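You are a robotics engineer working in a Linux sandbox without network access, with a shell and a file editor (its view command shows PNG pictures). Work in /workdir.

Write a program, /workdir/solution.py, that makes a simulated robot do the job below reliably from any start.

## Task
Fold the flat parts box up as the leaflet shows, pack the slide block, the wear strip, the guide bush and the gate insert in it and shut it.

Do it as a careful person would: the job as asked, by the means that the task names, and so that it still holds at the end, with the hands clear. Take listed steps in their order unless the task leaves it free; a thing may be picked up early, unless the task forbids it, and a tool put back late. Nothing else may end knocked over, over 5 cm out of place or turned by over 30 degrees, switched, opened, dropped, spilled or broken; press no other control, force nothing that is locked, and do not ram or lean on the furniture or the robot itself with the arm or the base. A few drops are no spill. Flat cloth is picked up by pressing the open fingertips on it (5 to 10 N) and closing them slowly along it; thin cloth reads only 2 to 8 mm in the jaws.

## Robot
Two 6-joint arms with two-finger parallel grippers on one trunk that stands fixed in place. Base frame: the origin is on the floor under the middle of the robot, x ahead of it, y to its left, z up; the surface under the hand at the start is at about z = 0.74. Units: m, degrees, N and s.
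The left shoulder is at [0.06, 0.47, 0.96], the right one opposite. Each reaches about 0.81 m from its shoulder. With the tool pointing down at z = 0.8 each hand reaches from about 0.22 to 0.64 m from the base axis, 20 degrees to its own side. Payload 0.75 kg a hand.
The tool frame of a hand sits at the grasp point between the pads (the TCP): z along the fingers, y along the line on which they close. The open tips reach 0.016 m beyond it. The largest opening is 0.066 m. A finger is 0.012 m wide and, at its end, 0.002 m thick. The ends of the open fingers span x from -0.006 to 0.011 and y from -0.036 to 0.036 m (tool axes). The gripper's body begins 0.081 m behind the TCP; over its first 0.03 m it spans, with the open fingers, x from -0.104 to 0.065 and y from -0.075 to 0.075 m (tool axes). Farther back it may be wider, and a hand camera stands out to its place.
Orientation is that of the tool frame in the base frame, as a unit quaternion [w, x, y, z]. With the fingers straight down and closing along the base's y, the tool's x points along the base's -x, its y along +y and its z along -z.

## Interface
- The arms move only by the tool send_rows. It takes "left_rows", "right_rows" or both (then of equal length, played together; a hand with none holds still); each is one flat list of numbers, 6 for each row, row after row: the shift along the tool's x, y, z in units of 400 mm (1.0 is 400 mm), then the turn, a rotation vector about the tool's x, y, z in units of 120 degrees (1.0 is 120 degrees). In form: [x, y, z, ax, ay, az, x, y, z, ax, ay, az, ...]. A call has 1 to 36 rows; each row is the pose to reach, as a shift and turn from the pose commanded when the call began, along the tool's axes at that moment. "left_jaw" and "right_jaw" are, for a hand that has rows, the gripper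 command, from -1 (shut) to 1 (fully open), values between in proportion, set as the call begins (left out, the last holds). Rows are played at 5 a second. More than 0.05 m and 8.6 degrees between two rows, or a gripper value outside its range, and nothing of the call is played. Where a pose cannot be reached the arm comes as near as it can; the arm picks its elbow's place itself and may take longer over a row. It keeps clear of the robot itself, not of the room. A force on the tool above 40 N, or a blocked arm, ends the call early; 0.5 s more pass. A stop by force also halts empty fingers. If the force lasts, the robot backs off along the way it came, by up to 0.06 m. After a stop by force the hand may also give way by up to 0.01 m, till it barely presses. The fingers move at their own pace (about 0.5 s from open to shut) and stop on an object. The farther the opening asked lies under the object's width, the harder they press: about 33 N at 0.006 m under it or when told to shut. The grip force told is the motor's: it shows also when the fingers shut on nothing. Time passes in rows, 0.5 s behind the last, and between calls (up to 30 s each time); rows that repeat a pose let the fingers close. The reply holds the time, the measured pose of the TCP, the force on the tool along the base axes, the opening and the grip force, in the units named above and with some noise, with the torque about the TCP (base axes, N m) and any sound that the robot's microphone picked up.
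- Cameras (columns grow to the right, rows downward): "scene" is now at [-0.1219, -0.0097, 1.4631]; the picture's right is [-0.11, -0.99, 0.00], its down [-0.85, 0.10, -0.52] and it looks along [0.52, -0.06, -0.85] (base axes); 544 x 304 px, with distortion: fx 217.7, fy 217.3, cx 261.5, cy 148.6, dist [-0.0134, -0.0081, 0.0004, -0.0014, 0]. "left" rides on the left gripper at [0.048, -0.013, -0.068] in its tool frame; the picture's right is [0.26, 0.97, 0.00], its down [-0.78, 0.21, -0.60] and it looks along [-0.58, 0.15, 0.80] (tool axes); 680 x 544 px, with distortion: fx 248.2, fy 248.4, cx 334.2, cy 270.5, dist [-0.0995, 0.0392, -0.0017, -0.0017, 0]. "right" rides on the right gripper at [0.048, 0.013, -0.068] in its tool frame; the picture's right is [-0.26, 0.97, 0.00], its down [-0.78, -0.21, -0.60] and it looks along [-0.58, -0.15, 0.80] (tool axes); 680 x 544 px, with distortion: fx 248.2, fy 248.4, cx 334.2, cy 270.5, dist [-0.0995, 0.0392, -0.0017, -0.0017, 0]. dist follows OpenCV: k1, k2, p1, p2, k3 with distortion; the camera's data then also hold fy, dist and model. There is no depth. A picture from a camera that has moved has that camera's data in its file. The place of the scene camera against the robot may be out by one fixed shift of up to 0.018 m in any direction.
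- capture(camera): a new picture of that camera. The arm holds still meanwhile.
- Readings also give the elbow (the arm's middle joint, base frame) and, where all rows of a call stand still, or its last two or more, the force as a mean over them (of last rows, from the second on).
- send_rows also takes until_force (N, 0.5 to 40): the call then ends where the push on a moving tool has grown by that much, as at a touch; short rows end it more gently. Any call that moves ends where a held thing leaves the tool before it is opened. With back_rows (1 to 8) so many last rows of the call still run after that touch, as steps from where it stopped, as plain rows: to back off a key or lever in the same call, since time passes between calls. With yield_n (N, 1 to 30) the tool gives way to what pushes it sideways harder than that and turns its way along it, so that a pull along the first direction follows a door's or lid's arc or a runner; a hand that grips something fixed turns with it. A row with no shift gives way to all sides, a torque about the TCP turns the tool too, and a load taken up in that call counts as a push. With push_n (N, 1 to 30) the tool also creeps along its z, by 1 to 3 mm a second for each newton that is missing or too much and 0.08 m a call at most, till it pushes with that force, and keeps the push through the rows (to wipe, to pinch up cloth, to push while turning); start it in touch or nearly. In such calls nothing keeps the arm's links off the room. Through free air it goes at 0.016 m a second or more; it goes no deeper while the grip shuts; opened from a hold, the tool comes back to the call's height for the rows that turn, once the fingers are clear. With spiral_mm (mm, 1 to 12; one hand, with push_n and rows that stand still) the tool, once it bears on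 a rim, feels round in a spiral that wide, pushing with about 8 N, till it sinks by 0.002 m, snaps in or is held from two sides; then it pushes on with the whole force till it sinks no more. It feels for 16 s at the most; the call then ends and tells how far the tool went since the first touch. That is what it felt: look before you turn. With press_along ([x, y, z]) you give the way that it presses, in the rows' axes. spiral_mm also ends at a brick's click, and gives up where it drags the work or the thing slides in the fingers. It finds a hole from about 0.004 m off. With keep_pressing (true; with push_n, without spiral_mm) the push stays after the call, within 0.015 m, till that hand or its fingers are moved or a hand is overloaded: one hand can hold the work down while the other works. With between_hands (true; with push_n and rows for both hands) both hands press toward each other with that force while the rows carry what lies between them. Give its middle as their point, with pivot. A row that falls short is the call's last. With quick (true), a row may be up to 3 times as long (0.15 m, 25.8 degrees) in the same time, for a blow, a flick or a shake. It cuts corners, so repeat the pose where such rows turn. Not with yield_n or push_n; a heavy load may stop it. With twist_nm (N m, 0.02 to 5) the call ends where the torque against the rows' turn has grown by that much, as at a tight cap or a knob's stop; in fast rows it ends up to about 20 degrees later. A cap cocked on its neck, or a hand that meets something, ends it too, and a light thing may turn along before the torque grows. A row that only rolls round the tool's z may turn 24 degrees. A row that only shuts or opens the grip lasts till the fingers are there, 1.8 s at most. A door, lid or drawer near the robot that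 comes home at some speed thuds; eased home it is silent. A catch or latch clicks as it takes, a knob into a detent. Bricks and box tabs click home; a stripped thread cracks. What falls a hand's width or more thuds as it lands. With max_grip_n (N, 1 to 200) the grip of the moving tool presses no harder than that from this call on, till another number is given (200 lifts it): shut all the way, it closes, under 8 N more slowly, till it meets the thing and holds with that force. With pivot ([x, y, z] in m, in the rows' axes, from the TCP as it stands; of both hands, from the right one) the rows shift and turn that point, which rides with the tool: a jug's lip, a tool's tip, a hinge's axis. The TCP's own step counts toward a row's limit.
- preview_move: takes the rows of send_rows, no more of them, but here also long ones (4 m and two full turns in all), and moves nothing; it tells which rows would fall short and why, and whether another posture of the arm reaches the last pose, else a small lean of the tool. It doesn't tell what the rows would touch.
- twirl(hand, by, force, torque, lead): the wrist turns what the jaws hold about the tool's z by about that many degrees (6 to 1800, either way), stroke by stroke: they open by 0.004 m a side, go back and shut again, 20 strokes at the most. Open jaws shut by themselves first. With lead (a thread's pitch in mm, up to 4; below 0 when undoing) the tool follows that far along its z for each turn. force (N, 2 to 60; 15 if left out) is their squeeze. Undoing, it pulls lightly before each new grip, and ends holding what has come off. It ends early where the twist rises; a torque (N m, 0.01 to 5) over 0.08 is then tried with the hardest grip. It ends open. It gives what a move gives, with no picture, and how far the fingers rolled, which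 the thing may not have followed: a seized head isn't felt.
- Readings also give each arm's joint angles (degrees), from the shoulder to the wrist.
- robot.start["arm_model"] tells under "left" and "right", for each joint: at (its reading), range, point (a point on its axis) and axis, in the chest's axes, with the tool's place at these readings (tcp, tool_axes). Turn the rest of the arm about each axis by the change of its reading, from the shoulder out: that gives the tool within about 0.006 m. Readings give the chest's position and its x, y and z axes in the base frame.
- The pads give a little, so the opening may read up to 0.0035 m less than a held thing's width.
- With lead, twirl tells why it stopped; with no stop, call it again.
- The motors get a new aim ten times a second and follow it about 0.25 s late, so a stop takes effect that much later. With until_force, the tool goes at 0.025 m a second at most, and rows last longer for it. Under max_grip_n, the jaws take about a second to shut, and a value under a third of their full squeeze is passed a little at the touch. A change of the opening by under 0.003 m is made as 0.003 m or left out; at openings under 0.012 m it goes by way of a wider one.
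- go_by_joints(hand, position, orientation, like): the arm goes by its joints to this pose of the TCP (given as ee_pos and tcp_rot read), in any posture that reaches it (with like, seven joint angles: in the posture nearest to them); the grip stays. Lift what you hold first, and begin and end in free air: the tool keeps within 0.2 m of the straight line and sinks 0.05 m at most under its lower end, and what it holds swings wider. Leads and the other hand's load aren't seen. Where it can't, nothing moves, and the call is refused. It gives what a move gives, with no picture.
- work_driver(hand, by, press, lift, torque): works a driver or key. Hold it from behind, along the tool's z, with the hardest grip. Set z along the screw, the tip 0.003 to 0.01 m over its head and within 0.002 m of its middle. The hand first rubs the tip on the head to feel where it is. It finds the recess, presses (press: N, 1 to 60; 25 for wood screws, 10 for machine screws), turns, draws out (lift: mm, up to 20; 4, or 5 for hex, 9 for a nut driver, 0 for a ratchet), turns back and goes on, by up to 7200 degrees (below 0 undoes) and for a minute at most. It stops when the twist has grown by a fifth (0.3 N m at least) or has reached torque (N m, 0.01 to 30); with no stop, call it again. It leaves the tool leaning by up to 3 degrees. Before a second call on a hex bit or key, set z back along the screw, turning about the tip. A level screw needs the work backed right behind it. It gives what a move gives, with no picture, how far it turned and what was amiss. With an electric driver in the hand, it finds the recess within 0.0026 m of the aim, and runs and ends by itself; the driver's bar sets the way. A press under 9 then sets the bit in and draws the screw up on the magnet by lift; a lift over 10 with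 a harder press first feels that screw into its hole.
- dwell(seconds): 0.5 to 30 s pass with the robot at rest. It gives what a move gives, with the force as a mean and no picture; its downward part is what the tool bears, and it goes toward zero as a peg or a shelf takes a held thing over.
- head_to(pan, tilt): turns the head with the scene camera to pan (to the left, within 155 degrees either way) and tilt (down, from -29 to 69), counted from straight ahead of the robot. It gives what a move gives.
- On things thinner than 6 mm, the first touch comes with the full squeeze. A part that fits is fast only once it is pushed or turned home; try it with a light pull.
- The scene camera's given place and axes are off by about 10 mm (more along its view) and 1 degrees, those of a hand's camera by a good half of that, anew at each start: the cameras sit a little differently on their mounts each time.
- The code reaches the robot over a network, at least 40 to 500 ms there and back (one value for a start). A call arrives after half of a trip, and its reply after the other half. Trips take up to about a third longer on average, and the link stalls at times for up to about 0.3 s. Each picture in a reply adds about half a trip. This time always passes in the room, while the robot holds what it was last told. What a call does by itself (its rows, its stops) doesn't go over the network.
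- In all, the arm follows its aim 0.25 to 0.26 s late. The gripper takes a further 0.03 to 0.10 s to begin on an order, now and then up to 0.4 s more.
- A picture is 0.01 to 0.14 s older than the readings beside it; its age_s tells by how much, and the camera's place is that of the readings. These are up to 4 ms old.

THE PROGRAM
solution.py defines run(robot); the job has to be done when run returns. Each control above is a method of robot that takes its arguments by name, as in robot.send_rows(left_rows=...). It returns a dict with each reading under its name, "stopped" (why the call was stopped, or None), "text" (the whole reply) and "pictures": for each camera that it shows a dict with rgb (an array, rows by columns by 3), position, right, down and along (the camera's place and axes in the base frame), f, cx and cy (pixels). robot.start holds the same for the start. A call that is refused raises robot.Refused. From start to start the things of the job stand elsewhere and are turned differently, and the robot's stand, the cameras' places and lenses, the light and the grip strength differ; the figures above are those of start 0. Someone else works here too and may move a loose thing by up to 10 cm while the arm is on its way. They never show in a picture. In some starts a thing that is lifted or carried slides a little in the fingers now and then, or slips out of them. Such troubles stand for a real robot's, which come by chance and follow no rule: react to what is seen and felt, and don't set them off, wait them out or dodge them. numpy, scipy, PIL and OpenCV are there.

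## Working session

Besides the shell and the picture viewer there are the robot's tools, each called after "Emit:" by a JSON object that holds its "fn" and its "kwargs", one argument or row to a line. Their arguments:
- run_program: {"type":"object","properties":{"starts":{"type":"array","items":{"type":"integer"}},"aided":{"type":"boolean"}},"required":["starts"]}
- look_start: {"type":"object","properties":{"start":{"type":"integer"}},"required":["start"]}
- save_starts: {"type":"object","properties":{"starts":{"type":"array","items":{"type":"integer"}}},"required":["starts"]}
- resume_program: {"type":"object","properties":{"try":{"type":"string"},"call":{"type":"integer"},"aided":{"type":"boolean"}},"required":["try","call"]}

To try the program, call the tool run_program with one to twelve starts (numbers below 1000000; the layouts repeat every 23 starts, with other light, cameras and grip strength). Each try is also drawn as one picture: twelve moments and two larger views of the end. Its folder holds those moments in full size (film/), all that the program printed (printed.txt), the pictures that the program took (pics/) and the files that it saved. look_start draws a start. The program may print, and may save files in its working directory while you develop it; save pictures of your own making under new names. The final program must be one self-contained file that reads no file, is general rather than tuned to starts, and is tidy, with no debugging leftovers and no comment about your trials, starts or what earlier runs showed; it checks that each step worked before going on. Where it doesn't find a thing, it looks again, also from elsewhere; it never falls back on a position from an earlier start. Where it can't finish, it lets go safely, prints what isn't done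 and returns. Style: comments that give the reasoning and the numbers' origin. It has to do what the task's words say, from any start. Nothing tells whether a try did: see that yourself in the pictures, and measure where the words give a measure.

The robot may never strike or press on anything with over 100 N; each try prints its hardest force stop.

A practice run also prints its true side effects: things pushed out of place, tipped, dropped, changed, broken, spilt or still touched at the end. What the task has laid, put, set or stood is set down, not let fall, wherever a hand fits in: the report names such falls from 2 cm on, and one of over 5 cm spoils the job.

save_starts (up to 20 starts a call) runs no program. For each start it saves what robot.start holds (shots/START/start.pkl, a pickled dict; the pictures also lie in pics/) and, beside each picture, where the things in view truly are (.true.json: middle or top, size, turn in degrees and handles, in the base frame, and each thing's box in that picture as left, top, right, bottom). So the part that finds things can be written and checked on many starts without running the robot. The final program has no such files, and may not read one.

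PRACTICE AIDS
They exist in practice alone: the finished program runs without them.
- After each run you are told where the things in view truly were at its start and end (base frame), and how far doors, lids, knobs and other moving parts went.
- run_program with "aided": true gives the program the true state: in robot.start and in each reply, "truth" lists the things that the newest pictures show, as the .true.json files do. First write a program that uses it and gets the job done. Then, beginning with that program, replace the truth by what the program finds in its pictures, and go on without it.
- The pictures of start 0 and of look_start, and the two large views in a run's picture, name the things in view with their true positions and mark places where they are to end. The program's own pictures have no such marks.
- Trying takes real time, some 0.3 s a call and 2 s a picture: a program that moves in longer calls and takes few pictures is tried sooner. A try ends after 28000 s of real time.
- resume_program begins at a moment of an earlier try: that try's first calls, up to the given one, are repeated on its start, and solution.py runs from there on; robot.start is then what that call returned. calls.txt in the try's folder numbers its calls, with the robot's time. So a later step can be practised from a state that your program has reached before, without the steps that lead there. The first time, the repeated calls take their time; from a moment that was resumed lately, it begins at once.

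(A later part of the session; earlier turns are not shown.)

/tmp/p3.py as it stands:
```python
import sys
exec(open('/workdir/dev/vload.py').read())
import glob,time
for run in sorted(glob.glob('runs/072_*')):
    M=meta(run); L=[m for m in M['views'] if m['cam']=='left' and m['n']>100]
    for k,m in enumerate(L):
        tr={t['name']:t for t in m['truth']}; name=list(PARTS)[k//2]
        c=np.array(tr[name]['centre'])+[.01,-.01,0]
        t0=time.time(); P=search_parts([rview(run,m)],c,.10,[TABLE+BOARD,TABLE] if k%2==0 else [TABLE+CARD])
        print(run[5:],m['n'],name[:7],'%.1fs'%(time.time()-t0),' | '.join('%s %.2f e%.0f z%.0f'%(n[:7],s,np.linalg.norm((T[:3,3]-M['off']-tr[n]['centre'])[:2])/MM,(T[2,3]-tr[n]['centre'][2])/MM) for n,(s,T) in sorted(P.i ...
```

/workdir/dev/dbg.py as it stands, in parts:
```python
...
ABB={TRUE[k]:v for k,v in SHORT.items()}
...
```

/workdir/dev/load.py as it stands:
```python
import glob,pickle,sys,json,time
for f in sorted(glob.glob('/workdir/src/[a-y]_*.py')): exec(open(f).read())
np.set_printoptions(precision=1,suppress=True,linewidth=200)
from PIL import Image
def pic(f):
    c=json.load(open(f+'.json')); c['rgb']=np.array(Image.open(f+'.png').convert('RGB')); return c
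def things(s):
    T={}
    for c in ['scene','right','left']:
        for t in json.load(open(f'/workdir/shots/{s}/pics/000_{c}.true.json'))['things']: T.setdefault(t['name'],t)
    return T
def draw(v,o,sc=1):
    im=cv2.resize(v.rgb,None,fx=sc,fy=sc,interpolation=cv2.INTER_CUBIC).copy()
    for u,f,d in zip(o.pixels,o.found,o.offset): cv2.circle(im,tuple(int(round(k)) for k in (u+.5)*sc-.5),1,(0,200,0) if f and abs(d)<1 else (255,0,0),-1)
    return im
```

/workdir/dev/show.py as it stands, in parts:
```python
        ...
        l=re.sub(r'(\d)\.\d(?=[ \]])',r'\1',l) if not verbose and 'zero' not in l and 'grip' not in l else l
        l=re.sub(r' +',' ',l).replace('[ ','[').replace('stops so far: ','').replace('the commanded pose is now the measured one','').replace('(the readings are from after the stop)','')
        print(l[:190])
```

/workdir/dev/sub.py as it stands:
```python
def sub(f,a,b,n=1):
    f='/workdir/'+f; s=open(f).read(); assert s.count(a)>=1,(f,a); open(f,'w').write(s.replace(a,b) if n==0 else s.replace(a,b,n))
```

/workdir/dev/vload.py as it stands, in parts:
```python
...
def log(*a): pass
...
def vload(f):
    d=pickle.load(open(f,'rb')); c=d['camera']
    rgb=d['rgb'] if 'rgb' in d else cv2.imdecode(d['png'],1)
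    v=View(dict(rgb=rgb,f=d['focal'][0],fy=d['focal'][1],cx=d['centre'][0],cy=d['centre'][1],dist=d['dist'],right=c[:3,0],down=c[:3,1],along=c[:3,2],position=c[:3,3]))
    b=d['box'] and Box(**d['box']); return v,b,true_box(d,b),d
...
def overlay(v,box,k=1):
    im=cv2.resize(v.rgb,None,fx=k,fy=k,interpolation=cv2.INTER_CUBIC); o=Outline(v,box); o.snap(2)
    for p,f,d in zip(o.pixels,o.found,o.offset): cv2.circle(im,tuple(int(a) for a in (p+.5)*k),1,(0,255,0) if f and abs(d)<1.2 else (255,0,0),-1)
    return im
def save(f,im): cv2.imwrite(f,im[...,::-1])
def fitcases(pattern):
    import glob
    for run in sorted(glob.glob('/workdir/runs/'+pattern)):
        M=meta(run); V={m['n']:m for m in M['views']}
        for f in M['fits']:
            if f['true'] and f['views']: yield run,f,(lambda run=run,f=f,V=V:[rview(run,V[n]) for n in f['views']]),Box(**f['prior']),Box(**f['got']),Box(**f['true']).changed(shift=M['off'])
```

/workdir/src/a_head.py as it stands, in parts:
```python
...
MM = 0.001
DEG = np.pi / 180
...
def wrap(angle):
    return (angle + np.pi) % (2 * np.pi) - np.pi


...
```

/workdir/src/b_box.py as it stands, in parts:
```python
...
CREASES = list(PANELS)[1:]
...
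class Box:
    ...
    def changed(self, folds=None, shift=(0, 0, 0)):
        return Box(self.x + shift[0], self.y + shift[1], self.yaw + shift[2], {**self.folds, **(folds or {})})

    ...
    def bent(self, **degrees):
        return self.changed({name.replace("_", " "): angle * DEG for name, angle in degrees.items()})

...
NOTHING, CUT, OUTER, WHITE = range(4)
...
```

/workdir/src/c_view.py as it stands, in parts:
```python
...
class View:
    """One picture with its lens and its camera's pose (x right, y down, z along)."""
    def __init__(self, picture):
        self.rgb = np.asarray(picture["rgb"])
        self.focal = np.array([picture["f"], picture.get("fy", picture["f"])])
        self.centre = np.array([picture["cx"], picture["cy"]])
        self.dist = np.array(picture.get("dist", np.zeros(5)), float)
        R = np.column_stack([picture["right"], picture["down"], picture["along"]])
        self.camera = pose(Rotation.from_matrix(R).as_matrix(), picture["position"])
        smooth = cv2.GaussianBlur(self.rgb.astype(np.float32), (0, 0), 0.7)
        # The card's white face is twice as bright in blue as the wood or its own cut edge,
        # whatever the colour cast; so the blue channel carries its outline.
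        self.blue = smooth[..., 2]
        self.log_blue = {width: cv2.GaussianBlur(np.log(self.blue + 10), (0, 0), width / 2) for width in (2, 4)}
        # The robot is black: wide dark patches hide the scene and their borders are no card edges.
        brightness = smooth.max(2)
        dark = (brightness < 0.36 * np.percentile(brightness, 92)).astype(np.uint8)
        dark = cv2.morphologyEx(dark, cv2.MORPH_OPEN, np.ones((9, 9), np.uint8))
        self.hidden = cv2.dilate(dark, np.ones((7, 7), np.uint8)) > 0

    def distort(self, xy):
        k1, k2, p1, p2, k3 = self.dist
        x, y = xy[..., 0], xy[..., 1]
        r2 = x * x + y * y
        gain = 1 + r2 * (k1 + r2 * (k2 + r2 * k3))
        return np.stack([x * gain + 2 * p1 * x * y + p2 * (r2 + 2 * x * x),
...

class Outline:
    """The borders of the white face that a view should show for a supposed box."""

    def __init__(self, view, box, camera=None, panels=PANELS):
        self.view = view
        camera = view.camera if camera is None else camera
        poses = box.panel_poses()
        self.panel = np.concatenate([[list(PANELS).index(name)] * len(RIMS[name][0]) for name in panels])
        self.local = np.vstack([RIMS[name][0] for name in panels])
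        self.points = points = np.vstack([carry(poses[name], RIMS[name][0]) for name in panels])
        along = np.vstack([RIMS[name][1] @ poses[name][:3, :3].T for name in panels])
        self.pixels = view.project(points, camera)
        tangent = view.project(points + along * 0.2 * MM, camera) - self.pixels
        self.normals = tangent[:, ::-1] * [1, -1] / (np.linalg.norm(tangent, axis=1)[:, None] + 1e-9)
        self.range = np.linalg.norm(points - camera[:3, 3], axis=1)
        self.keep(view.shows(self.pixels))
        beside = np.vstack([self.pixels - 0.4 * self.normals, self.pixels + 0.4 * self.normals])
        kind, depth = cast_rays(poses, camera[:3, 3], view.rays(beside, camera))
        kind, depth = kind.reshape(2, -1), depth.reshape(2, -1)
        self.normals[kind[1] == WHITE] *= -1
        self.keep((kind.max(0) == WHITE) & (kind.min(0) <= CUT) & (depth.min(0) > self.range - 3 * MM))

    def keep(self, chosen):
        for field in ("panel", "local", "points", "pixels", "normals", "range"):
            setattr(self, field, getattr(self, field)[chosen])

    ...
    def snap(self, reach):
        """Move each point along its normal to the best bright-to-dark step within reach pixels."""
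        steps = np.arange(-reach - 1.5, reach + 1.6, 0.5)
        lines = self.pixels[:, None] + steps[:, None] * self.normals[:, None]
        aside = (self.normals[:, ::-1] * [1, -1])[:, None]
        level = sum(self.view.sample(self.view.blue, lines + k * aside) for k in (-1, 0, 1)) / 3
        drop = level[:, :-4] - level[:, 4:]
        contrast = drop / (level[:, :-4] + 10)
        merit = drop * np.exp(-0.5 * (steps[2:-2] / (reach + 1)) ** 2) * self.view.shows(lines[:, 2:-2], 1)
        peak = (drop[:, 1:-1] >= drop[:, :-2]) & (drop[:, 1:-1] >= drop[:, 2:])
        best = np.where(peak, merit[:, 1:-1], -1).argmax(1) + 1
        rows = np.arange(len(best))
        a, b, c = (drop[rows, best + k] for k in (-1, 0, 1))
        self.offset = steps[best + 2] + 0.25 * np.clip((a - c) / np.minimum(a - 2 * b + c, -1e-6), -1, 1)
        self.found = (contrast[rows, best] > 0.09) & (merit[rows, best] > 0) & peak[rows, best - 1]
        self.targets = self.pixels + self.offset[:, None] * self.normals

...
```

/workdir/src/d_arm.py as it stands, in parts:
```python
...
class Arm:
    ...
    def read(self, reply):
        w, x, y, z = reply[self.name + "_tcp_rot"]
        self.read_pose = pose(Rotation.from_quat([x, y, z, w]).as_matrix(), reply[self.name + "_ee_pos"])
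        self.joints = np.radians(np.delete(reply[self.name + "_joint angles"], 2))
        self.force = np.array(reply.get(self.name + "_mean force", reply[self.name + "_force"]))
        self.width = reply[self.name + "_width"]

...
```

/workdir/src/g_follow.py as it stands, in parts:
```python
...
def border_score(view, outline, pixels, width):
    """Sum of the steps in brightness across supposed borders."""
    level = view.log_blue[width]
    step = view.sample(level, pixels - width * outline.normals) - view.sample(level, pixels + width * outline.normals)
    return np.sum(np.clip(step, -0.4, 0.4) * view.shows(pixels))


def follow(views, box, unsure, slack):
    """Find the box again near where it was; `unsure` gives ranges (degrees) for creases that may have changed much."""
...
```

View /tmp/a.png

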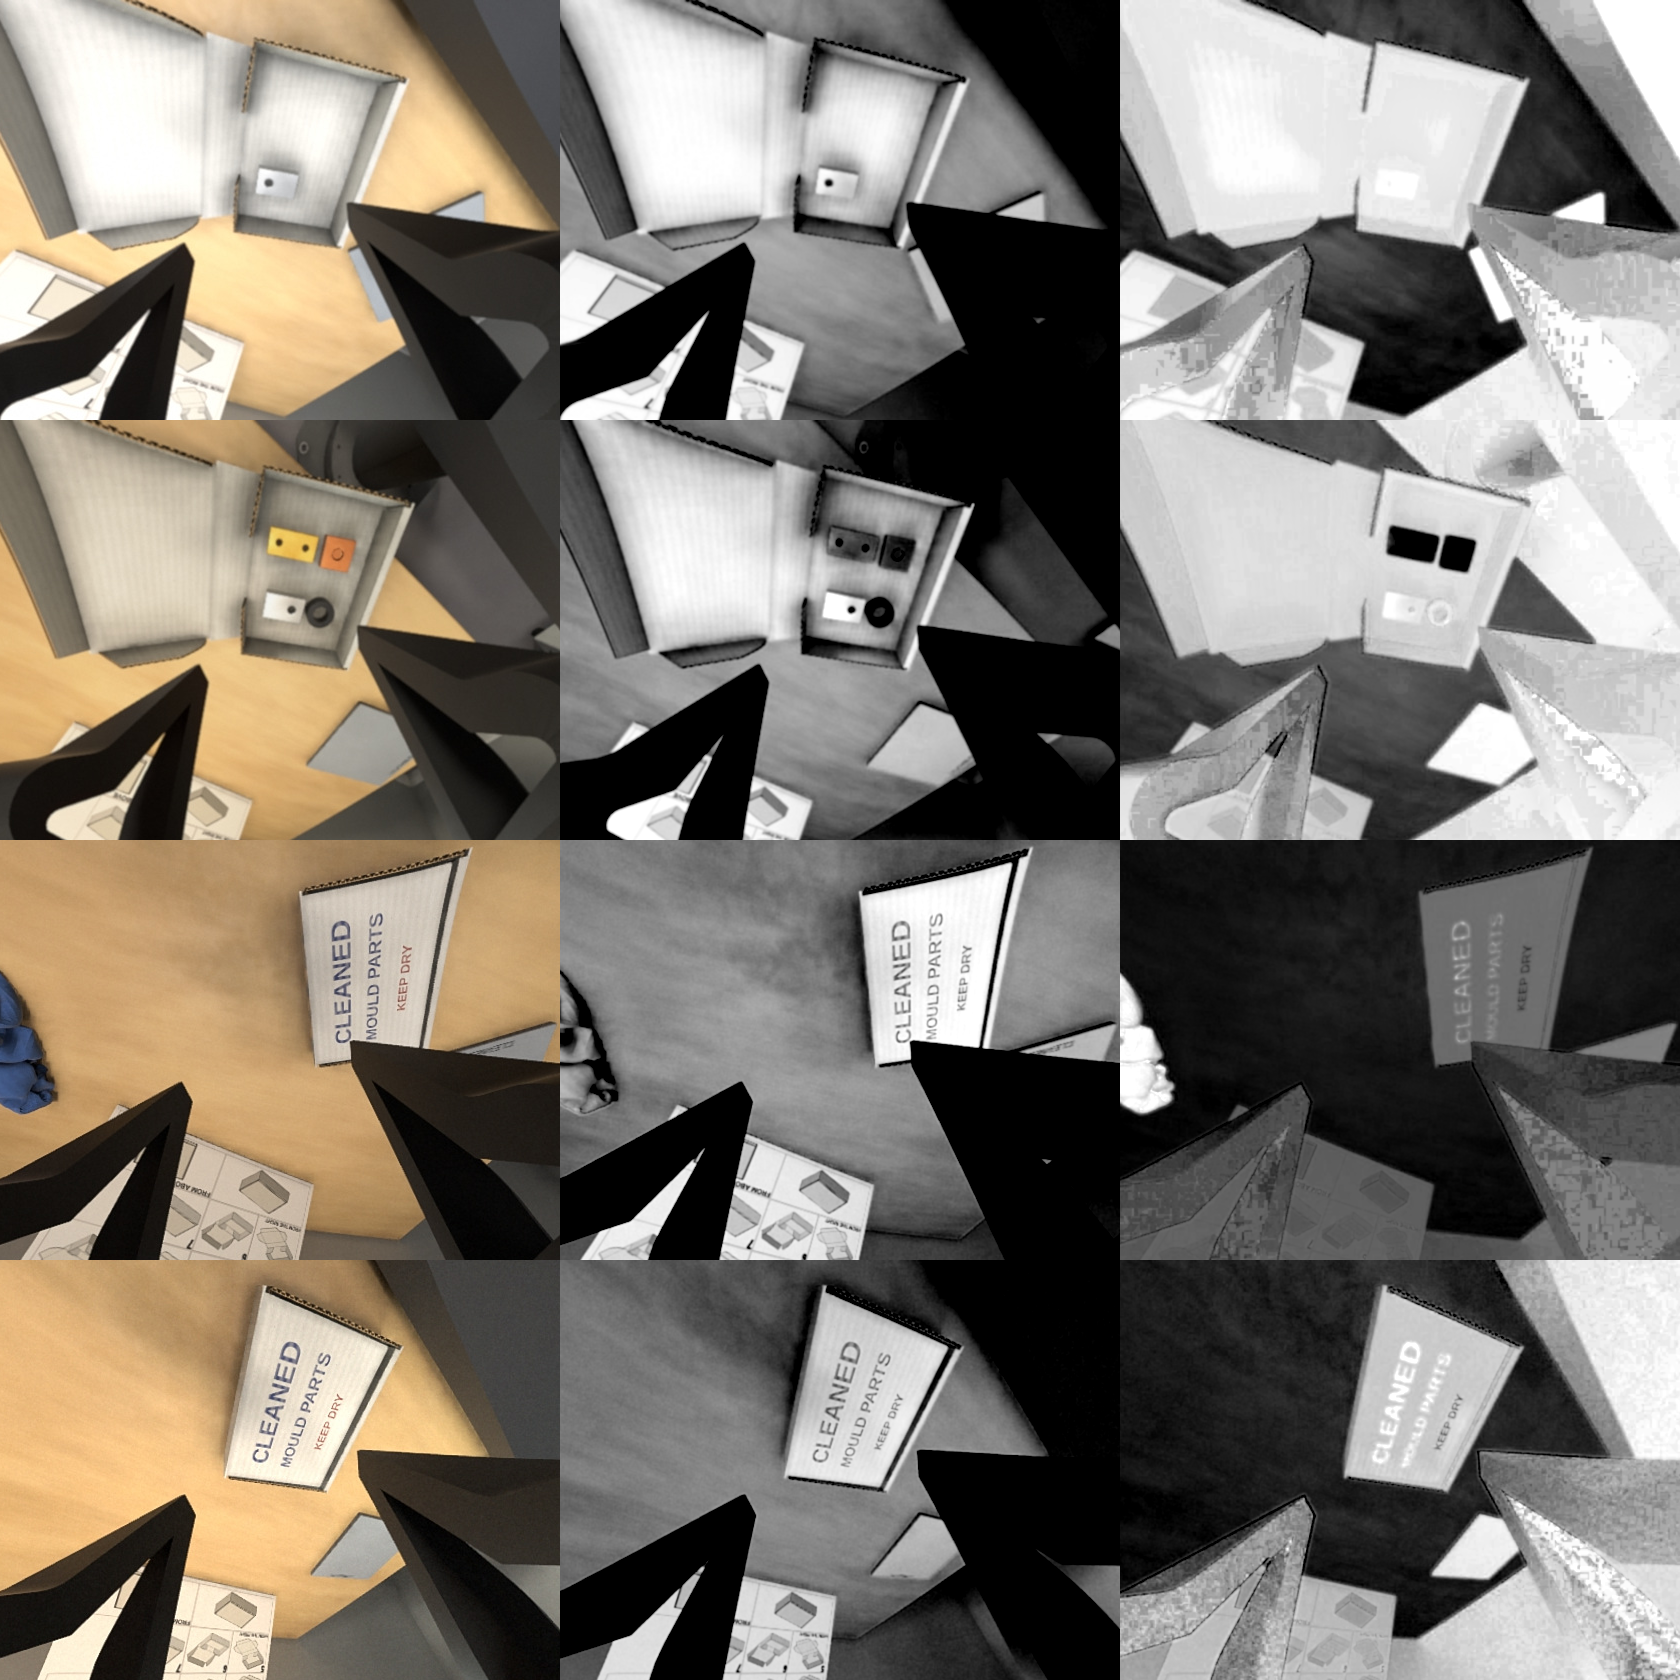

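```bash
cd /workdir; cp -r src dev/src_075; cat > dev/ev.py <<'E'
# ev.py PATTERN STRIDE [patchfile] : re-run the recorded fits
exec(open('/workdir/dev/vload.py').read())
import sys
from multiprocessing import Pool
if len(sys.argv)>3: exec(open(sys.argv[3]).read())
LOCKED=dict(front=90,top=80,inner=99,left_side=89,right_side=89,left_front_ear=90,right_front_ear=90)
def errs(b,t): return np.array([(b.x-t.x)/MM,(b.y-t.y)/MM,wrap(b.yaw-t.yaw)/DEG]),{n:(b.folds[n]-t.folds[n])/DEG for n in CREASES}
def err(b,t):
    e,de=errs(b,t); return '%.0f %.0f %.0f '%tuple(e)+' '.join('%s%+d'%(ABB[n],d) for n,d in de.items() if abs(d)>5.5)
C=[c for c in fitcases(sys.argv[1]) if np.hypot(c[3].x-c[5].x,c[3].y-c[5].y)<.03 and len(c[1]['unsure'])<5 and c[5].folds['lid']<70*DEG and c[1]['unsure'].get('back')!=(14,92)
   and all(abs(c[3].folds[n]-c[5].folds[n])<12*DEG for n in CREASES if n not in c[1]['unsure'] and 'front' not in c[1]['unsure'])]
k=int(sys.argv[2]); C=[c for i,c in enumerate(C) if i%k==0 or c[1]['fit']<.72]
def one(i):
    run,f,vs,prior,got,true=C[i]; u=dict(f['unsure']); g=[{}]
    if u.get('front')==(10,94): g=[LOCKED,dict(top=5),dict(top=35,inner=74)]
    t0=time.time(); vs=vs(); b=max((follow(vs,prior.bent(**x),u,24*MM) for x in g),key=lambda b:b.support)
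    e,de=errs(b,true); d=max([b.doubt[n]/DEG for n in u]+[0]); ang=max([abs(de[n]) for n in u]+[0])
    ok=np.hypot(*e[:2])<5 and abs(e[2])<2.5 and ang<5.5 and b.fit>.66 and d<3
    return (time.time()-t0,b.fit,np.hypot(*e[:2]),ang,ok,'%s %s %s old %.2f %s | new %.2f d%.1f %s'%(run[-8:],f['views'],list(u)[:1],f['fit'],err(got,true),b.fit,d,err(b,true)),bool(u),f['fit'],np.hypot(*errs(got,true)[0][:2]))
R=Pool(2).map(one,range(len(C)),1); A=np.array([r[:5] for r in R],float); U=np.array([r[6] for r in R])
np.set_printoptions(precision=2)
print(len(R),'bad',int((A[:,4]==0).sum()),'mean t %.1f'%A[:,0].mean(),'fit pct',np.percentile(A[:,1],[1,5,25,50]),'pos',np.percentile(A[:,2],[50,90]),'old pos',np.percentile([r[8] for r in R],[50,90]),'ang',np.percentile(A[U,3],[50,90]))
for r in [r for r in R if not r[4]][:25]: print(r[5])
E
cat > /tmp/p1.py <<'E'
_init=View.__init__
def init(self,picture):
    _init(self,picture)
    s=cv2.GaussianBlur(self.rgb.astype(np.float32),(0,0),0.7)
    wood=np.percentile((s[...,2]/(s[...,0]+1))[~self.hidden],8)
    self.blue=np.maximum(s[...,2]-wood*s[...,0],-4)
    self.log_blue={w:cv2.GaussianBlur(0.5*np.log(self.blue+10),(0,0),w/2) for w in (2,4)}
View.__init__=init
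E
export OMP_NUM_THREADS=1 OPENBLAS_NUM_THREADS=1; time python3 dev/ev.py '075_*' 8; time python3 dev/ev.py '075_*' 8 /tmp/p1.py
```

```text
118 bad 12 mean t 2.4 fit pct [0.34 0.37 0.87 0.91] pos [1.3  2.96] old pos [1.3  3.01] ang [0.39 3.17]
5_start1 [908, 911] [] old 0.38 -20 -8 0  | new 0.38 d0.0 -20 -8 0 
5_start1 [911, 914] [] old 0.38 -19 -8 0  | new 0.38 d0.0 -19 -8 0 
_start15 [774, 777] ['back'] old 0.69 1 -1 0 BW-17 LID+28 | new 0.69 d2.1 1 -1 0 BW-17 LID+28
_start15 [891, 894] [] old 0.33 -19 -9 0  | new 0.34 d0.0 -19 -9 0 
_start15 [933, 936] [] old 0.34 -18 -9 0  | new 0.35 d0.0 -18 -9 0 
_start17 [81, 84] [] old 0.12 -6 2 7  | new 0.12 d0.0 -6 2 7 
_start17 [905, 908] [] old 0.35 -18 -9 0  | new 0.34 d0.0 -19 -10 0 
_start17 [908, 911] [] old 0.34 -12 -7 0  | new 0.36 d0.0 -11 -7 0 
_start19 [461] [] old 0.74 1 -1 -0  | new 0.70 d0.0 6 -1 -0 
_start19 [804, 807] [] old 0.37 -16 -7 -0  | new 0.37 d0.0 -16 -7 -0 
_start19 [807, 810] [] old 0.37 -16 -7 -0  | new 0.37 d0.0 -16 -7 -0 
5_start5 [1020, 1023] [] old 0.40 -22 -1 -0  | new 0.41 d0.0 -22 -1 -0 
118 bad 1 mean t 2.2 fit pct [0.75 0.83 0.93 0.95] pos [1.17 1.99] old pos [1.3  3.01] ang [0.51 2.77]
_start17 [81, 84] [] old 0.12 -6 2 7  | new 0.11 d0.0 -8 1 9 
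real	2m23.602s
user	4m31.743s
sys	0m0.740s

real	2m13.405s
user	4m16.510s
sys	0m0.965s
```

```bash
cd /workdir; cat > /tmp/ed.py <<'E'
exec(open('/workdir/dev/sub.py').read())
sub('src/c_view.py','''        # The card's white face is twice as bright in blue as the wood or its own cut edge,
        # whatever the colour cast; so the blue channel carries its outline.
        self.blue = smooth[..., 2]
        self.log_blue = {width: cv2.GaussianBlur(np.log(self.blue + 10), (0, 0), width / 2) for width in (2, 4)}
''','')
sub('src/c_view.py','''        self.hidden = cv2.dilate(dark, np.ones((7, 7), np.uint8)) > 0
''','''        self.hidden = cv2.dilate(dark, np.ones((7, 7), np.uint8)) > 0
        # White card in the shade is darker than the wood, but it is bluer under any light. So its outline is
        # sought in the blue that exceeds the wood's share; the card's brown cut edge has none of that either.
        red, blue = smooth[..., 0], smooth[..., 2]
        self.pale = np.maximum(blue - np.percentile((blue / (red + 1))[~self.hidden], 8) * red, -4)
        self.log_pale = {width: cv2.GaussianBlur(np.log(self.pale + 10) / 2, (0, 0), width / 2) for width in (2, 4)}
''')
sub('src/c_view.py','self.view.blue','self.view.pale')
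sub('src/g_follow.py','view.log_blue','view.log_pale')
E
python3 /tmp/ed.py; grep -n "blue" src/*.py; dev/show.py 75:17 1 1 | head -20
cat > /tmp/p2.py <<'E'
import inspect
_s=open('/workdir/src/c_view.py').read(); _s=_s[_s.index('class Outline'):]
_s=_s.replace('''        self.normals[kind[1] == WHITE] *= -1
        self.keep((kind.max(0) == WHITE) & (kind.min(0) <= CUT) &''','''        self.normals[kind[1] > kind[0]] *= -1
        self.keep((kind.max(0) >= OUTER) & (kind.min(0) <= CUT) &''')
exec(_s)
E
sed -e 's/(kind.min(0) <= CUT) &.'"''"')$/(kind.min(0) < kind.max(0)) \&'"'''"')/' /tmp/p2.py > /tmp/p3.py; cat /tmp/p3.py
export OMP_NUM_THREADS=1 OPENBLAS_NUM_THREADS=1; python3 dev/ev.py '075_*' 8 /tmp/p2.py;  python3 dev/ev.py '075_*' 8 /tmp/p3.py
```

```text
src/c_view.py:19:        # White card in the shade is darker than the wood, but it is bluer under any light. So its outline is
src/c_view.py:20:        # sought in the blue that exceeds the wood's share; the card's brown cut edge has none of that either.
src/c_view.py:21:        red, blue = smooth[..., 0], smooth[..., 2]
src/c_view.py:22:        self.pale = np.maximum(blue - np.percentile((blue / (red + 1))[~self.hidden], 8) * red, -4)
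== 075_start17
STEP 1 raise the right side call 68 t=98 real 193
 slide to [335 -300 y-66]
 drag [116. -96.] -0.22
 seen 84 fit 0.12 err -6 2 7 WRONG | [363 -299 y-86]
 pump right side
 seen 107 fit 0.98 doubt 1 err 1 -1 0 | [366 -260 y-92] RS=21
 slide to [335 -300 y-66] RS
 drag [-116. 94.] 0.11
 bend right side
 grip 7.0 [1.9 -0.4 0.3] risen 2.7 [1.5 -4. -2.3]
 flatten 13 [336 -303 741 y-72 t0] RS=148 RBE=-25 RFE=-25 [8 -3 27] [1 -1 0]
 seen 148 fit 0.93 doubt 1 err 1 -2 0 | [334 -285 y-73] RS=83 RBE=-10 RFE=-10
import inspect
_s=open('/workdir/src/c_view.py').read(); _s=_s[_s.index('class Outline'):]
_s=_s.replace('''        self.normals[kind[1] == WHITE] *= -1
        self.keep((kind.max(0) == WHITE) & (kind.min(0) <= CUT) &''','''        self.normals[kind[1] > kind[0]] *= -1
        self.keep((kind.max(0) >= OUTER) & (kind.min(0) < kind.max(0)) &''')
exec(_s)
118 bad 1 mean t 1.6 fit pct [0.7  0.79 0.89 0.93] pos [1.15 2.08] old pos [1.3  3.01] ang [0.5  2.79]
_start17 [81, 84] [] old 0.12 -6 2 7  | new 0.11 d0.0 -8 1 9 
118 bad 3 mean t 2.2 fit pct [0.65 0.72 0.83 0.89] pos [1.16 2.21] old pos [1.3  3.01] ang [0.69 2.81]
_start10 [584] [] old 0.81 -1 -1 0  | new 0.64 d0.0 5 -1 0 
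_start17 [81, 84] [] old 0.12 -6 2 7  | new 0.11 d0.0 -8 1 9 
_start19 [461] [] old 0.74 1 -1 -0  | new 0.66 d0.0 6 -1 -0 
```

```bash
cd /workdir; cat > /tmp/c3.py <<'E'
exec(open('/workdir/dev/vload.py').read())
import sys
from multiprocessing import Pool
if len(sys.argv)>1: exec(open(sys.argv[1]).read())
C=[c for c in fitcases('075_*') if (c[5].folds['lid']>70*DEG or c[1]['unsure'].get('back')==(14,92))]
G=[dict(back=88,lid=93,flap=86),dict(back=87,lid=86,flap=86),dict(back=86,lid=79,flap=86),dict(back=47,lid=41,flap=57),dict(back=35,lid=0,flap=57)]
def one(i):
    run,f,vs,prior,got,true=C[i]; vs=vs(); o=[]
    prior=true.changed(shift=(.004,-.005,.02))
    for g in G:
        b=follow(vs,prior.bent(**g),{},24*MM); o.append('%4d %.2f %d/%d e%d'%(b.support,b.fit,b.folds['back']/DEG,b.folds['lid']/DEG,np.hypot(b.x-true.x,b.y-true.y)/MM))
    return '%s %s T %d/%d: '%(run[-2:],f['views'][-1],true.folds['back']/DEG,true.folds['lid']/DEG)+' | '.join(o)
for r in Pool(2).map(one,range(len(C)),1): print(r)
E
export OMP_NUM_THREADS=1 OPENBLAS_NUM_THREADS=1; python3 /tmp/c3.py; python3 /tmp/c3.py /tmp/p3.py
```

```text
20 1136 T 87/92:  293 0.96 88/92 e1 |  187 0.81 87/85 e0 |  100 0.73 87/79 e3 |  -69 0.54 47/40 e1 | -119 0.51 34/0 e1
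22 983 T 87/92:  253 0.91 87/92 e0 |  189 0.82 87/86 e1 |   91 0.72 86/79 e3 |  -90 0.53 46/41 e14 | -142 0.49 34/0 e14
22 986 T 87/92:  323 0.99 88/93 e0 |  137 0.83 86/85 e2 |   31 0.62 87/81 e3 |  -26 0.57 47/41 e1 | -267 0.43 35/0 e3
t4 1000 T 86/81:  124 0.78 87/93 e2 |  193 0.99 84/83 e1 |  201 0.99 87/80 e2 | -330 0.32 47/41 e1 | -520 0.23 34/0 e6
t4 1003 T 86/81:  168 0.77 87/93 e1 |  267 0.93 85/82 e0 |  281 0.94 87/80 e2 | -443 0.34 47/40 e1 | -528 0.32 34/0 e1
t4 1019 T 87/94:  282 0.95 88/93 e1 |  163 0.85 88/88 e1 |   96 0.75 87/79 e1 | -222 0.43 46/40 e1 | -156 0.48 34/0 e14
t4 1022 T 87/94:  469 0.95 87/92 e0 |  250 0.87 88/87 e1 |  186 0.80 87/79 e1 | -280 0.45 47/40 e14 | -288 0.45 34/0 e14
t4 1038 T 87/94:  266 0.94 88/93 e1 |  174 0.87 88/87 e1 |   98 0.75 87/79 e1 | -238 0.41 47/41 e2 | -176 0.45 35/0 e2
t4 1043 T 87/94:  287 0.94 88/93 e3 |  294 0.93 88/87 e3 |  -42 0.54 87/79 e2 | -285 0.41 47/41 e1 | -103 0.53 35/0 e14
t5 1067 T 87/93:  224 0.92 88/93 e1 |  175 0.81 87/85 e1 |  100 0.74 86/79 e1 | -102 0.52 46/41 e13 | -185 0.45 34/0 e13
t6 957 T 47/41:  100 0.76 88/93 e0 |   76 0.72 88/86 e0 |  -29 0.56 87/79 e31 |   69 0.66 47/41 e1 | -120 0.49 35/0 e0
t6 994 T 48/42:   29 0.65 88/93 e0 |   -9 0.59 88/87 e0 |  -50 0.51 86/79 e0 | -132 0.48 46/40 e8 | -193 0.42 35/0 e0
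t6 997 T 48/42:   63 0.68 88/93 e0 |   62 0.68 88/87 e0 |   -5 0.59 86/80 e2 | -325 0.32 47/40 e11 | -379 0.36 35/0 e1
t6 1034 T 48/42:   54 0.69 88/93 e0 |    2 0.60 88/87 e0 |  -37 0.53 86/79 e0 | -201 0.42 47/41 e9 | -154 0.45 34/0 e0
t6 1037 T 48/42:   76 0.70 88/93 e0 |   52 0.66 89/88 e0 |  -32 0.55 86/80 e2 | -337 0.31 47/40 e13 | -344 0.38 34/0 e0
t9 899 T 48/41:   83 0.73 90/93 e2 |    7 0.61 88/86 e2 |  -60 0.47 86/78 e5 |    0 0.60 47/40 e4 | -174 0.46 35/0 e2
20 1136 T 87/92:  260 0.74 87/92 e1 |  146 0.70 87/85 e0 |   88 0.67 88/81 e2 | -289 0.46 47/40 e0 | -403 0.42 35/0 e1
22 983 T 87/92:  262 0.75 87/93 e0 |  124 0.69 87/86 e0 |   48 0.64 87/81 e2 | -250 0.47 47/41 e0 | -406 0.41 34/0 e0
22 986 T 87/92:  636 0.87 85/94 e2 |  166 0.74 85/88 e2 |   82 0.68 85/82 e2 | -285 0.48 48/40 e1 | -487 0.43 35/0 e2
t4 1000 T 86/81: -105 0.54 87/94 e2 |   53 0.64 86/84 e2 |  174 0.74 87/80 e2 | -609 0.28 47/40 e1 | -845 0.20 34/0 e14
t4 1003 T 86/81: -144 0.55 87/93 e1 |   45 0.62 86/86 e1 |  305 0.73 86/81 e1 | -1007 0.28 47/41 e1 | -1118 0.28 34/0 e1
t4 1019 T 87/94:  212 0.73 87/95 e1 |  -59 0.57 87/89 e1 |   17 0.61 87/78 e0 | -569 0.37 46/40 e1 | -579 0.36 35/0 e1
t4 1022 T 87/94:  283 0.71 87/95 e1 |   71 0.63 85/91 e1 |   -1 0.60 87/78 e0 | -762 0.39 47/40 e0 | -901 0.35 35/0 e1
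t4 1038 T 87/94:  142 0.69 87/95 e1 |  -61 0.56 87/88 e1 |  -94 0.52 85/79 e0 | -525 0.38 46/40 e1 | -448 0.40 34/0 e1
t4 1043 T 87/94:  465 0.81 88/93 e2 |  326 0.87 88/87 e2 |   -5 0.59 87/78 e1 | -216 0.52 45/41 e1 | -290 0.50 34/0 e3
t5 1067 T 87/93:  248 0.75 87/93 e0 |  127 0.69 87/86 e0 |  -35 0.57 87/80 e1 | -303 0.44 47/40 e0 | -386 0.42 35/0 e3
t6 957 T 47/41: -104 0.54 88/93 e1 | -187 0.46 87/86 e1 | -166 0.43 85/79 e2 |  349 0.78 48/41 e1 | -151 0.53 35/0 e1
t6 994 T 48/42:    9 0.61 88/93 e1 | -119 0.52 86/87 e2 | -110 0.49 86/79 e1 |   98 0.65 47/41 e1 |    8 0.60 37/0 e1
t6 997 T 48/42:  -46 0.57 88/93 e0 |  -31 0.56 88/87 e0 |  -88 0.49 86/80 e2 |  -24 0.59 46/40 e0 | -190 0.53 34/0 e2
t6 1034 T 48/42:  -76 0.55 88/93 e1 | -147 0.49 87/87 e1 | -124 0.48 86/79 e1 |   89 0.65 47/41 e1 |  -75 0.56 34/0 e1
t6 1037 T 48/42:  -40 0.58 88/93 e0 |  -42 0.56 89/88 e0 | -110 0.46 86/80 e2 |  -48 0.58 46/40 e0 | -220 0.52 35/0 e0
t9 899 T 48/41: -202 0.48 88/93 e3 | -140 0.48 87/86 e3 | -193 0.40 85/80 e3 |  181 0.70 48/40 e2 | -239 0.49 36/0 e2
```

```bash
cd /workdir; cat > /tmp/c2.py <<'E'
exec(open('/workdir/dev/vload.py').read())
rows=[]
for run,f,vs,prior,got,true in fitcases('075_start6'):
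  if f['views'] in ([991,994],[954,957]):
    for v in vs():
      def nm(a): return np.repeat(np.clip(a*3+20,0,255).astype(np.uint8)[...,None],3,2)
      rows.append(np.hstack([x[:420,30:650] for x in (overlay(v,true),nm(v.pale))]))
save('/tmp/a.png',np.vstack(rows))
E
python3 /tmp/c2.py
```

```text
(no output)
```

View /tmp/a.png

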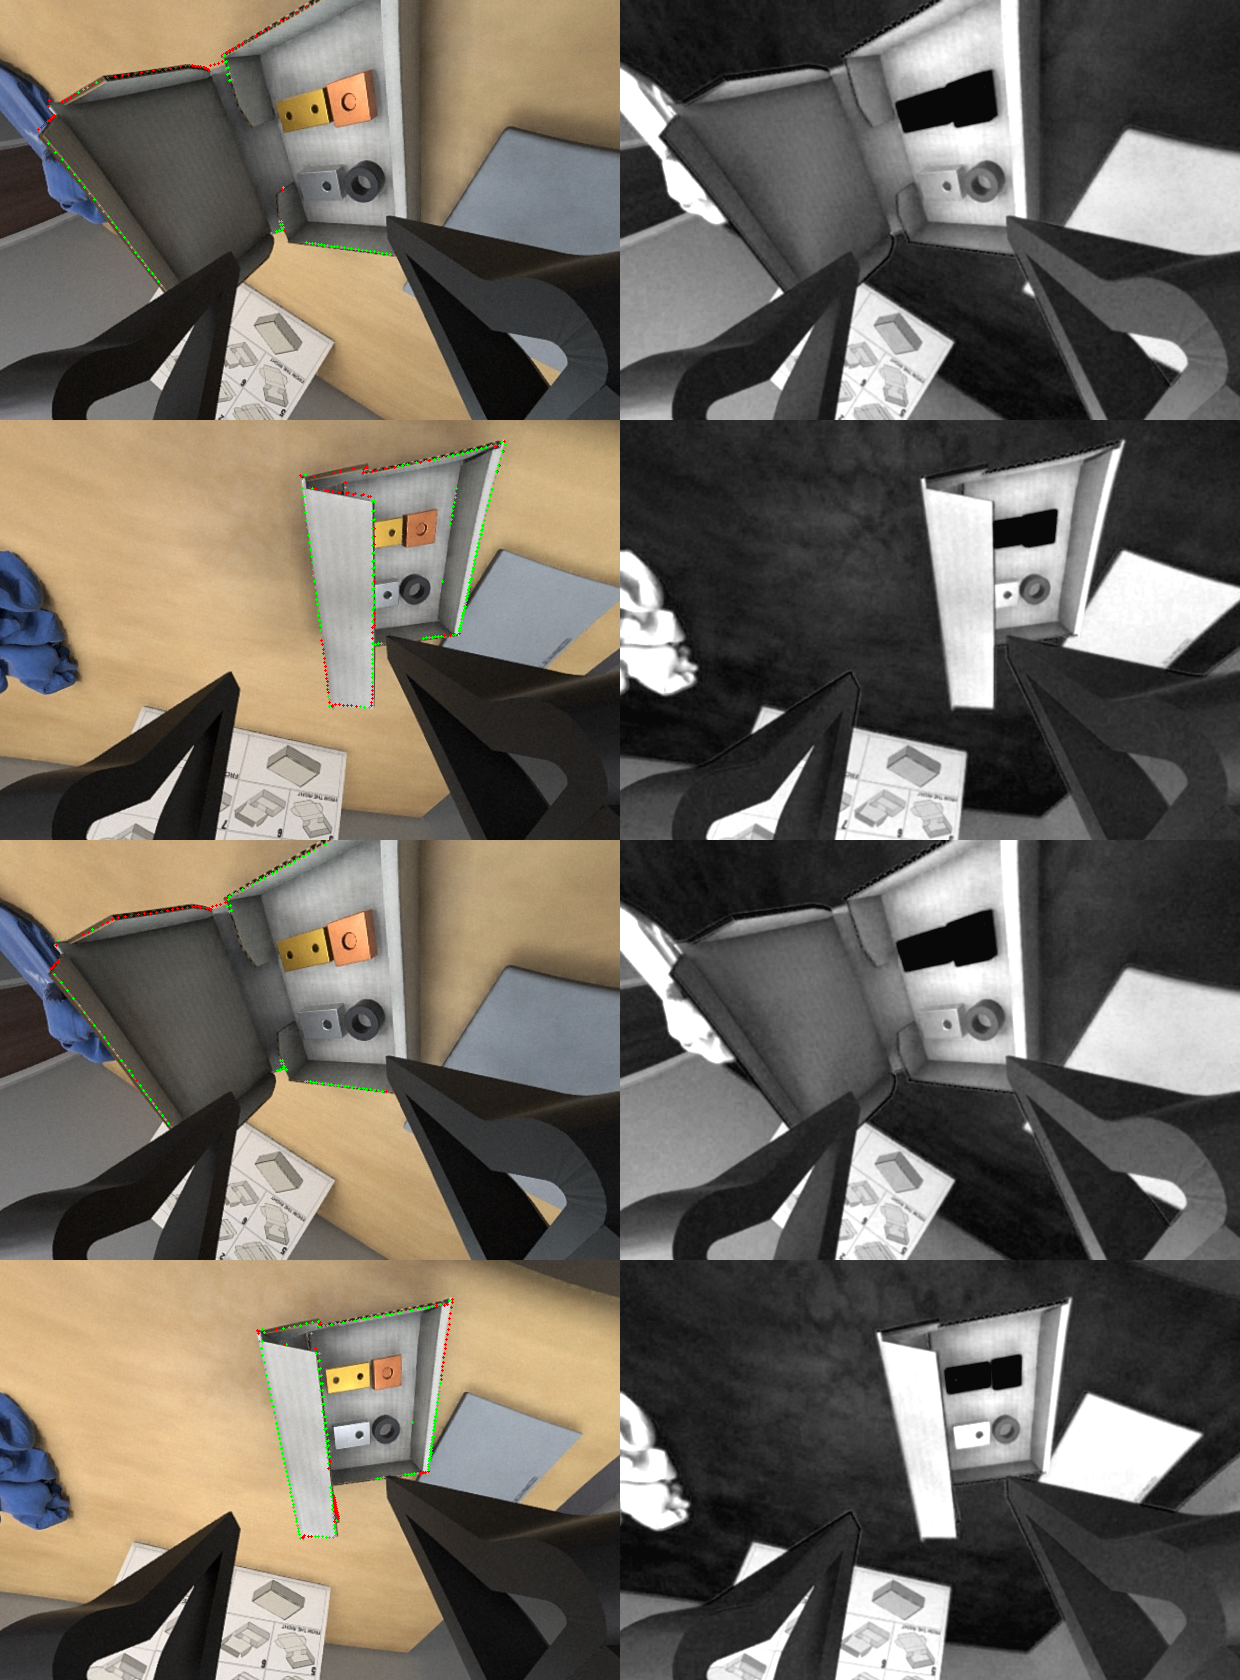

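```bash
cd /workdir; dev/show.py 75:6,22,4 17 17 | head -90
```

```text
== 075_start22
STEP 17 shut the lid call 935 t=1226 real 2461
 shut
 [336 -97 741 y-155 t0] BW=90 LBE=90 LID=52 [-2 1 -1]
 pinch [336 -97 741 y-155 t0] LID=56 FLAP=67 [1 -3. -0] 48.6
 pinch [336 -97 741 y-155 t0] LID=60 FLAP=74 [3 -3 -1. ] 45.1
 pinch [336 -97 741 y-155 t0] LID=68 FLAP=78 [3 -3 -0] 40.3
 pinch [336 -97 741 y-155 t0] LID=70 FLAP=87 [4 -5. -1] 34.7
 [336 -97 741 y-155 t0] LID=74 FLAP=89 [5 -4 -1] [-5 -11 1]
 [336 -97 741 y-155 t0] LID=77 [5 -4 -4] [-7 -13 8]
 [336 -97 741 y-155 t0] LID=81 FLAP=93 [4 -4. -1] [-1 -1 3]
 [336 -97 741 y-155 t0] LID=93 FLAP=87 [2 -1 -3]
 seen 983 fit 0.52 doubt 5 err 10 -11 0 BW-42 LID-36 FLAP-29 RBE-5 LBE-5 WRONG | [330 -95 y-155] BW=87 RBE=90
 seen 986 fit 0.68 doubt 3 err 9 -10 0 LID-12 RBE-5 LBE-5 WRONG | [330 -95 y-155]
 CHEAT fit 0.95
END DONE t=1325 real 2664 [336 -97 741 y-155 t0] RS=89 BW=87 WT=80 RBE=90 LBE=90 LID=93 RW=92
== 075_start4
STEP 17 shut the lid call 955 t=1375 real 2972
 shut
 [333 -96 741 y-155 t0] BW=90 LBE=90 LID=52 [-2. 1 -1]
 pinch [333 -96 741 y-155 t0] LS=90 LID=56 FLAP=68 [2 -2. -1] 48.6
 pinch [333 -96 741 y-155 t0] LID=62 FLAP=73 [3 -2 -1] 44.8
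 pinch [333 -96 741 y-155 t0] LID=68 FLAP=79 [3 -2 -1] 40.8
 pinch [333 -97 741 y-155 t0] LID=70 FLAP=92 [4 -2 -1] 35.9
 [333 -97 741 y-155 t0] LID=75 RW=92 [5. -3 -0] [-5 -10 1]
 [333 -97 741 y-155 t0] LID=77 [5 -3 -4] [-6 -12 7]
 STOP 1, the hardest at 45 N / stopped in row 3 (right hand): the held thing left the tool; 
 MISHAP stopped in row 3 (right hand): the held thing left the tool; 
 seen 1000 fit 0.97 doubt 2 err 1 -0 0 FLAP-6 RBE-4 | [329 -97 y-156] BW=86 RBE=89 LID=82
 slide to [315 -130 y-155] R
 seen 1003 fit 0.94 err 1 -1 0 FLAP-6 RBE-4 | [329 -97 y-156]
 grip 1.9 [-5.2 -7.8 -19.8] seen 1019 fit 0.76 err -1 -1 -0 LID-11 RBE-4 WRONG | [295.8 -132.2 y-158.0] BW=88 LID=94 FLAP=85
 CHEAT fit 0.91
 slide to [330 -205 y-155] R
 seen 1022 fit 0.90 err -0 -1 -0 RS+5 | [295 -132 y-158]
 grip 1.9 [-4.2 -10.1 -19.3] seen 1038 fit 0.90 err 1 -2 0 RS+5 | [308.8 -203.2 y-161.0]
 shut
 REFUSED go_by_joints it found no way there; nothing moved
 MISHAP refused: it found no way there; nothing moved
 seen 1043 fit 0.81 doubt 5 err 5 -17 0 RS+3 LS+3 WRONG | [308 -203 y-161] WT=78 IW=101
 CHEAT fit 0.95
END DONE t=1533 real 3362 [311 -202 741 y-161 t0] RS=90 LS=90 BW=88 WT=78 RBE=89 LBE=89 LID=95 RW=92 LW=92
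== 075_start6
STEP 17 shut the lid call 913 t=1278 real 2397
 shut
 [328 -115 741 y-156 t0] BW=90 LBE=90 LID=52 [-2 0 0]
 pinch [328 -114 741 y-156 t0] LID=56 FLAP=66 [1 -2 -1] 48.4
 pinch [328 -114 741 y-156 t0] LID=62 FLAP=73 [1 -2. -1] 44.6
 pinch [328 -114 741 y-156 t0] LID=68 FLAP=78 [2 -3 -1] 40.9
 pinch [328 -115 741 y-156 t0] LID=70 FLAP=88 [3. -4 -1] 36.2
 [328 -115 741 y-156 t0] LID=74 FLAP=90 [4 -3 -1] [-6 -10 2]
 [328 -115 741 y-156 t0] LID=77 [4 -3 -4. ] [-6 -12 5]
 [328 -115 741 y-156 t0] [4. -3 -8] [-7 -12 11]
 MISHAP the lid has come down on a wall
 seen 957 fit 0.83 doubt 1 err 1 0 1 | [329 -114 y-156] BW=48 LBE=87 LID=41 FLAP=57
 shut
 [328 -115 741 y-156 t0] BW=82 LID=62 RW=92 [-0 -0 -3]
 pinch [328 -115 741 y-156 t0] LID=64 FLAP=60 RW=89 [0 0 -0] 49.1
 pinch [328 -115 741 y-156 t0] LID=66 FLAP=68 [1 -1. -1] 45.4
 pinch [328 -115 741 y-156 t0] LID=68 FLAP=78 [2 -2 -1. ] 40.7
 pinch [329 -116 741 y-156 t0] FLAP=88 [3 -2 -1] 35.8
 [329 -116 741 y-156 t0] LID=74 FLAP=90 [3 -2 -1] [-5 -9 1]
 [329 -116 741 y-156 t0] LID=77 [3 -2 -4] [-6 -10 5]
 [329 -116 741 y-156 t0] [3 -2 -8] [-7. -12 11]
 MISHAP the lid has come down on a wall
 seen 994 fit 0.31 doubt 5 err -21 -10 1 BW+48 LID+35 FLAP+28 WRONG | [330 -115 y-156] RS=91 BW=48 RBE=88 LID=43 FLAP=57
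 seen 997 fit 0.78 doubt 2 err 1 -1 1 FLAP+29 WRONG | [330 -115 y-156]
 CHEAT fit 0.81
 shut
 [329 -116 741 y-156 t0] BW=83 LID=62 [0 -2 -2]
 pinch [329 -116 741 y-156 t0] LID=64 LW=94 [0 -1 -1] 49.1
 pinch [329 -116 741 y-156 t0] LID=66 FLAP=64 [2. -2 -1. ] 45.4
 pinch [329 -116 741 y-156 t0] LID=68 FLAP=74 [2 -4 -1] 40.5
 pinch [329 -117 741 y-156 t0] LID=70 FLAP=84 [3 -5. -1] 35.6
 [329 -117 741 y-156 t0] LID=75 [3 -5 -0] [-5 -9 2. ]
 [329 -117 741 y-156 t0] [4. -4 -5] [-7 -11 7]
 [329 -117 741 y-156 t0] FLAP=86 [3 -4 -10. ] [-8 -13 14]
 MISHAP the lid has come down on a wall
 seen 1034 fit 0.31 doubt 3 err -20 -8 1 BW+49 LID+37 FLAP+28 WRONG | [330 -116 y-156] BW=48 LID=43 FLAP=57
 seen 1037 fit 0.79 doubt 1 err -0 1 1 | [330 -116 y-156]
GAVE UP shut the lid the lid does not stay shut
END FAILED t=1520 real 2950 [329 -117 741 y-156 t0] RS=91 BW=48 RBE=88 LBE=88 LID=43 FLAP=57 RW=88 LW=93
```

```bash
cd /workdir; grep -h -E "STEP|STOP|MISHAP|WRONG|REFUSED|tight" runs/075_*/log.txt | awk '/STEP/{s=$2; if(s==0) n++; next} s<12{print n, s, $0}' | cut -c1-200 | sed -e 's/the commanded pose is now the measured one//' -e 's/(the readings are from after the stop)//' | grep -v MISHAP | head -70; ls -d runs/075_*
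```

```text
1 8    STOP stops so far: 1, the hardest at 44 N / stopped in row 2 (right hand): the force on the tool passed its limit at 44 N ; the commanded pose is now the m
1 8   seen 483 fit 0.78 doubt 0.8 err 1 1 -0 WT+12 IW-7 LS+3 WRONG | [369.9 -171.8 y-79.0] RS=85 LS=83 FW=52 WT=16 IW=74 RBE=84 LBE=86 RFE=85 LFE=87
1 8   seen 580 fit 0.85 doubt 0.7 err 0 0 -1 WT-46 IW-23 WRONG | [370.9 -165.8 y-76.0] RS=89 LS=89 FW=90 WT=82 IW=97 RBE=84 LBE=86 RFE=90 LFE=90
2 1   seen 82 fit 0.10 err 4 -37 11  WRONG | [342.7 -235.4 y-82.0] 
2 8    STOP stops so far: 1, the hardest at 40 N / stopped in row 4 (right hand): the force on the tool passed its limit at 40 N ; the commanded pose is now the m
2 8    STOP stops so far: 1, the hardest at 40 N / stopped in row 4 (right hand): the held thing left the tool; 
2 8    STOP stops so far: 1, the hardest at 40 N / stopped in row 1 (right hand): the held thing left the tool; 
2 8   seen 542 fit 0.79 doubt 0.8 err 1 1 -0 FW+38 WT+28 RFE+5 LFE+4 WRONG | [379.7 -174.4 y-79.0] RS=83 LS=82 FW=52 WT=7 IW=78 RBE=82 LBE=83 RFE=83 LFE=84
3 8    STOP stops so far: 1, the hardest at 44 N / stopped in row 4 (right hand): the force on the tool passed its limit at 44 N ; the commanded pose is now the m
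4 1   seen 84 fit 0.12 err -6 2 7  WRONG | [363.6 -299.9 y-86.0] 
4 8    STOP stops so far: 1, the hardest at 44 N / stopped in row 1 (right hand): the force on the tool passed its limit at 44 N ; the commanded pose is now the m
4 11    STOP stops so far: 2, the hardest at 44 N / stopped in row 6 (right hand): the force on the tool passed its limit at 40 N ; the commanded pose is now the 
5 8    STOP stops so far: 1, the hardest at 40 N / stopped in row 3 (right hand): the force on the tool passed its limit at 40 N ; the commanded pose is now the m
6 8    STOP stops so far: 1, the hardest at 43 N / stopped in row 4 (right hand): the force on the tool passed its limit at 43 N ; the commanded pose is now the m
7 1    STOP right hand out of reach, approached as far as the arm can: row 6 (row 6: the arm would meet the robot's body; short by 0.015 m and 2.0 degrees)
8 8    STOP stops so far: 1, the hardest at 45 N / stopped in row 3 (right hand): the force on the tool passed its limit at 45 N ; the commanded pose is now the m
9 2   seen 241 fit 0.93 doubt 1.4 err 0 1 -0 LFE+17 WRONG | [349.3 -281.1 y-68.0] RS=78 LS=83 RBE=-5 LBE=-10 RFE=-5 LFE=-10
9 8    STOP stops so far: 1, the hardest at 45 N / stopped in row 3 (right hand): the force on the tool passed its limit at 45 N ; the commanded pose is now the m
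10 8    STOP stops so far: 1, the hardest at 40 N / stopped in row 3 (right hand): the force on the tool passed its limit at 40 N ; the commanded pose is now the 
10 8    STOP stops so far: 2, the hardest at 40 N / stopped in row 3 (right hand): the force on the tool passed its limit at 40 N ; the commanded pose is now the 
10 8    STOP stops so far: 3, the hardest at 48 N / stopped in row 3 (right hand): the force on the tool passed its limit at 48 N ; the commanded pose is now the 
11 8    tight stand 0.99
12 8    tight stand 0.86
12 8    STOP stops so far: 1, the hardest at 40 N / stopped in row 4 (right hand): the force on the tool passed its limit at 40 N ; the commanded pose is now the 
12 11    STOP stops so far: 2, the hardest at 40 N / stopped in row 6 (right hand): the force on the tool passed its limit at 40 N ; the commanded pose is now the
runs/075_start1
runs/075_start10
runs/075_start15
runs/075_start17
runs/075_start19
runs/075_start20
runs/075_start22
runs/075_start4
runs/075_start5
runs/075_start6
runs/075_start7
runs/075_start9
```

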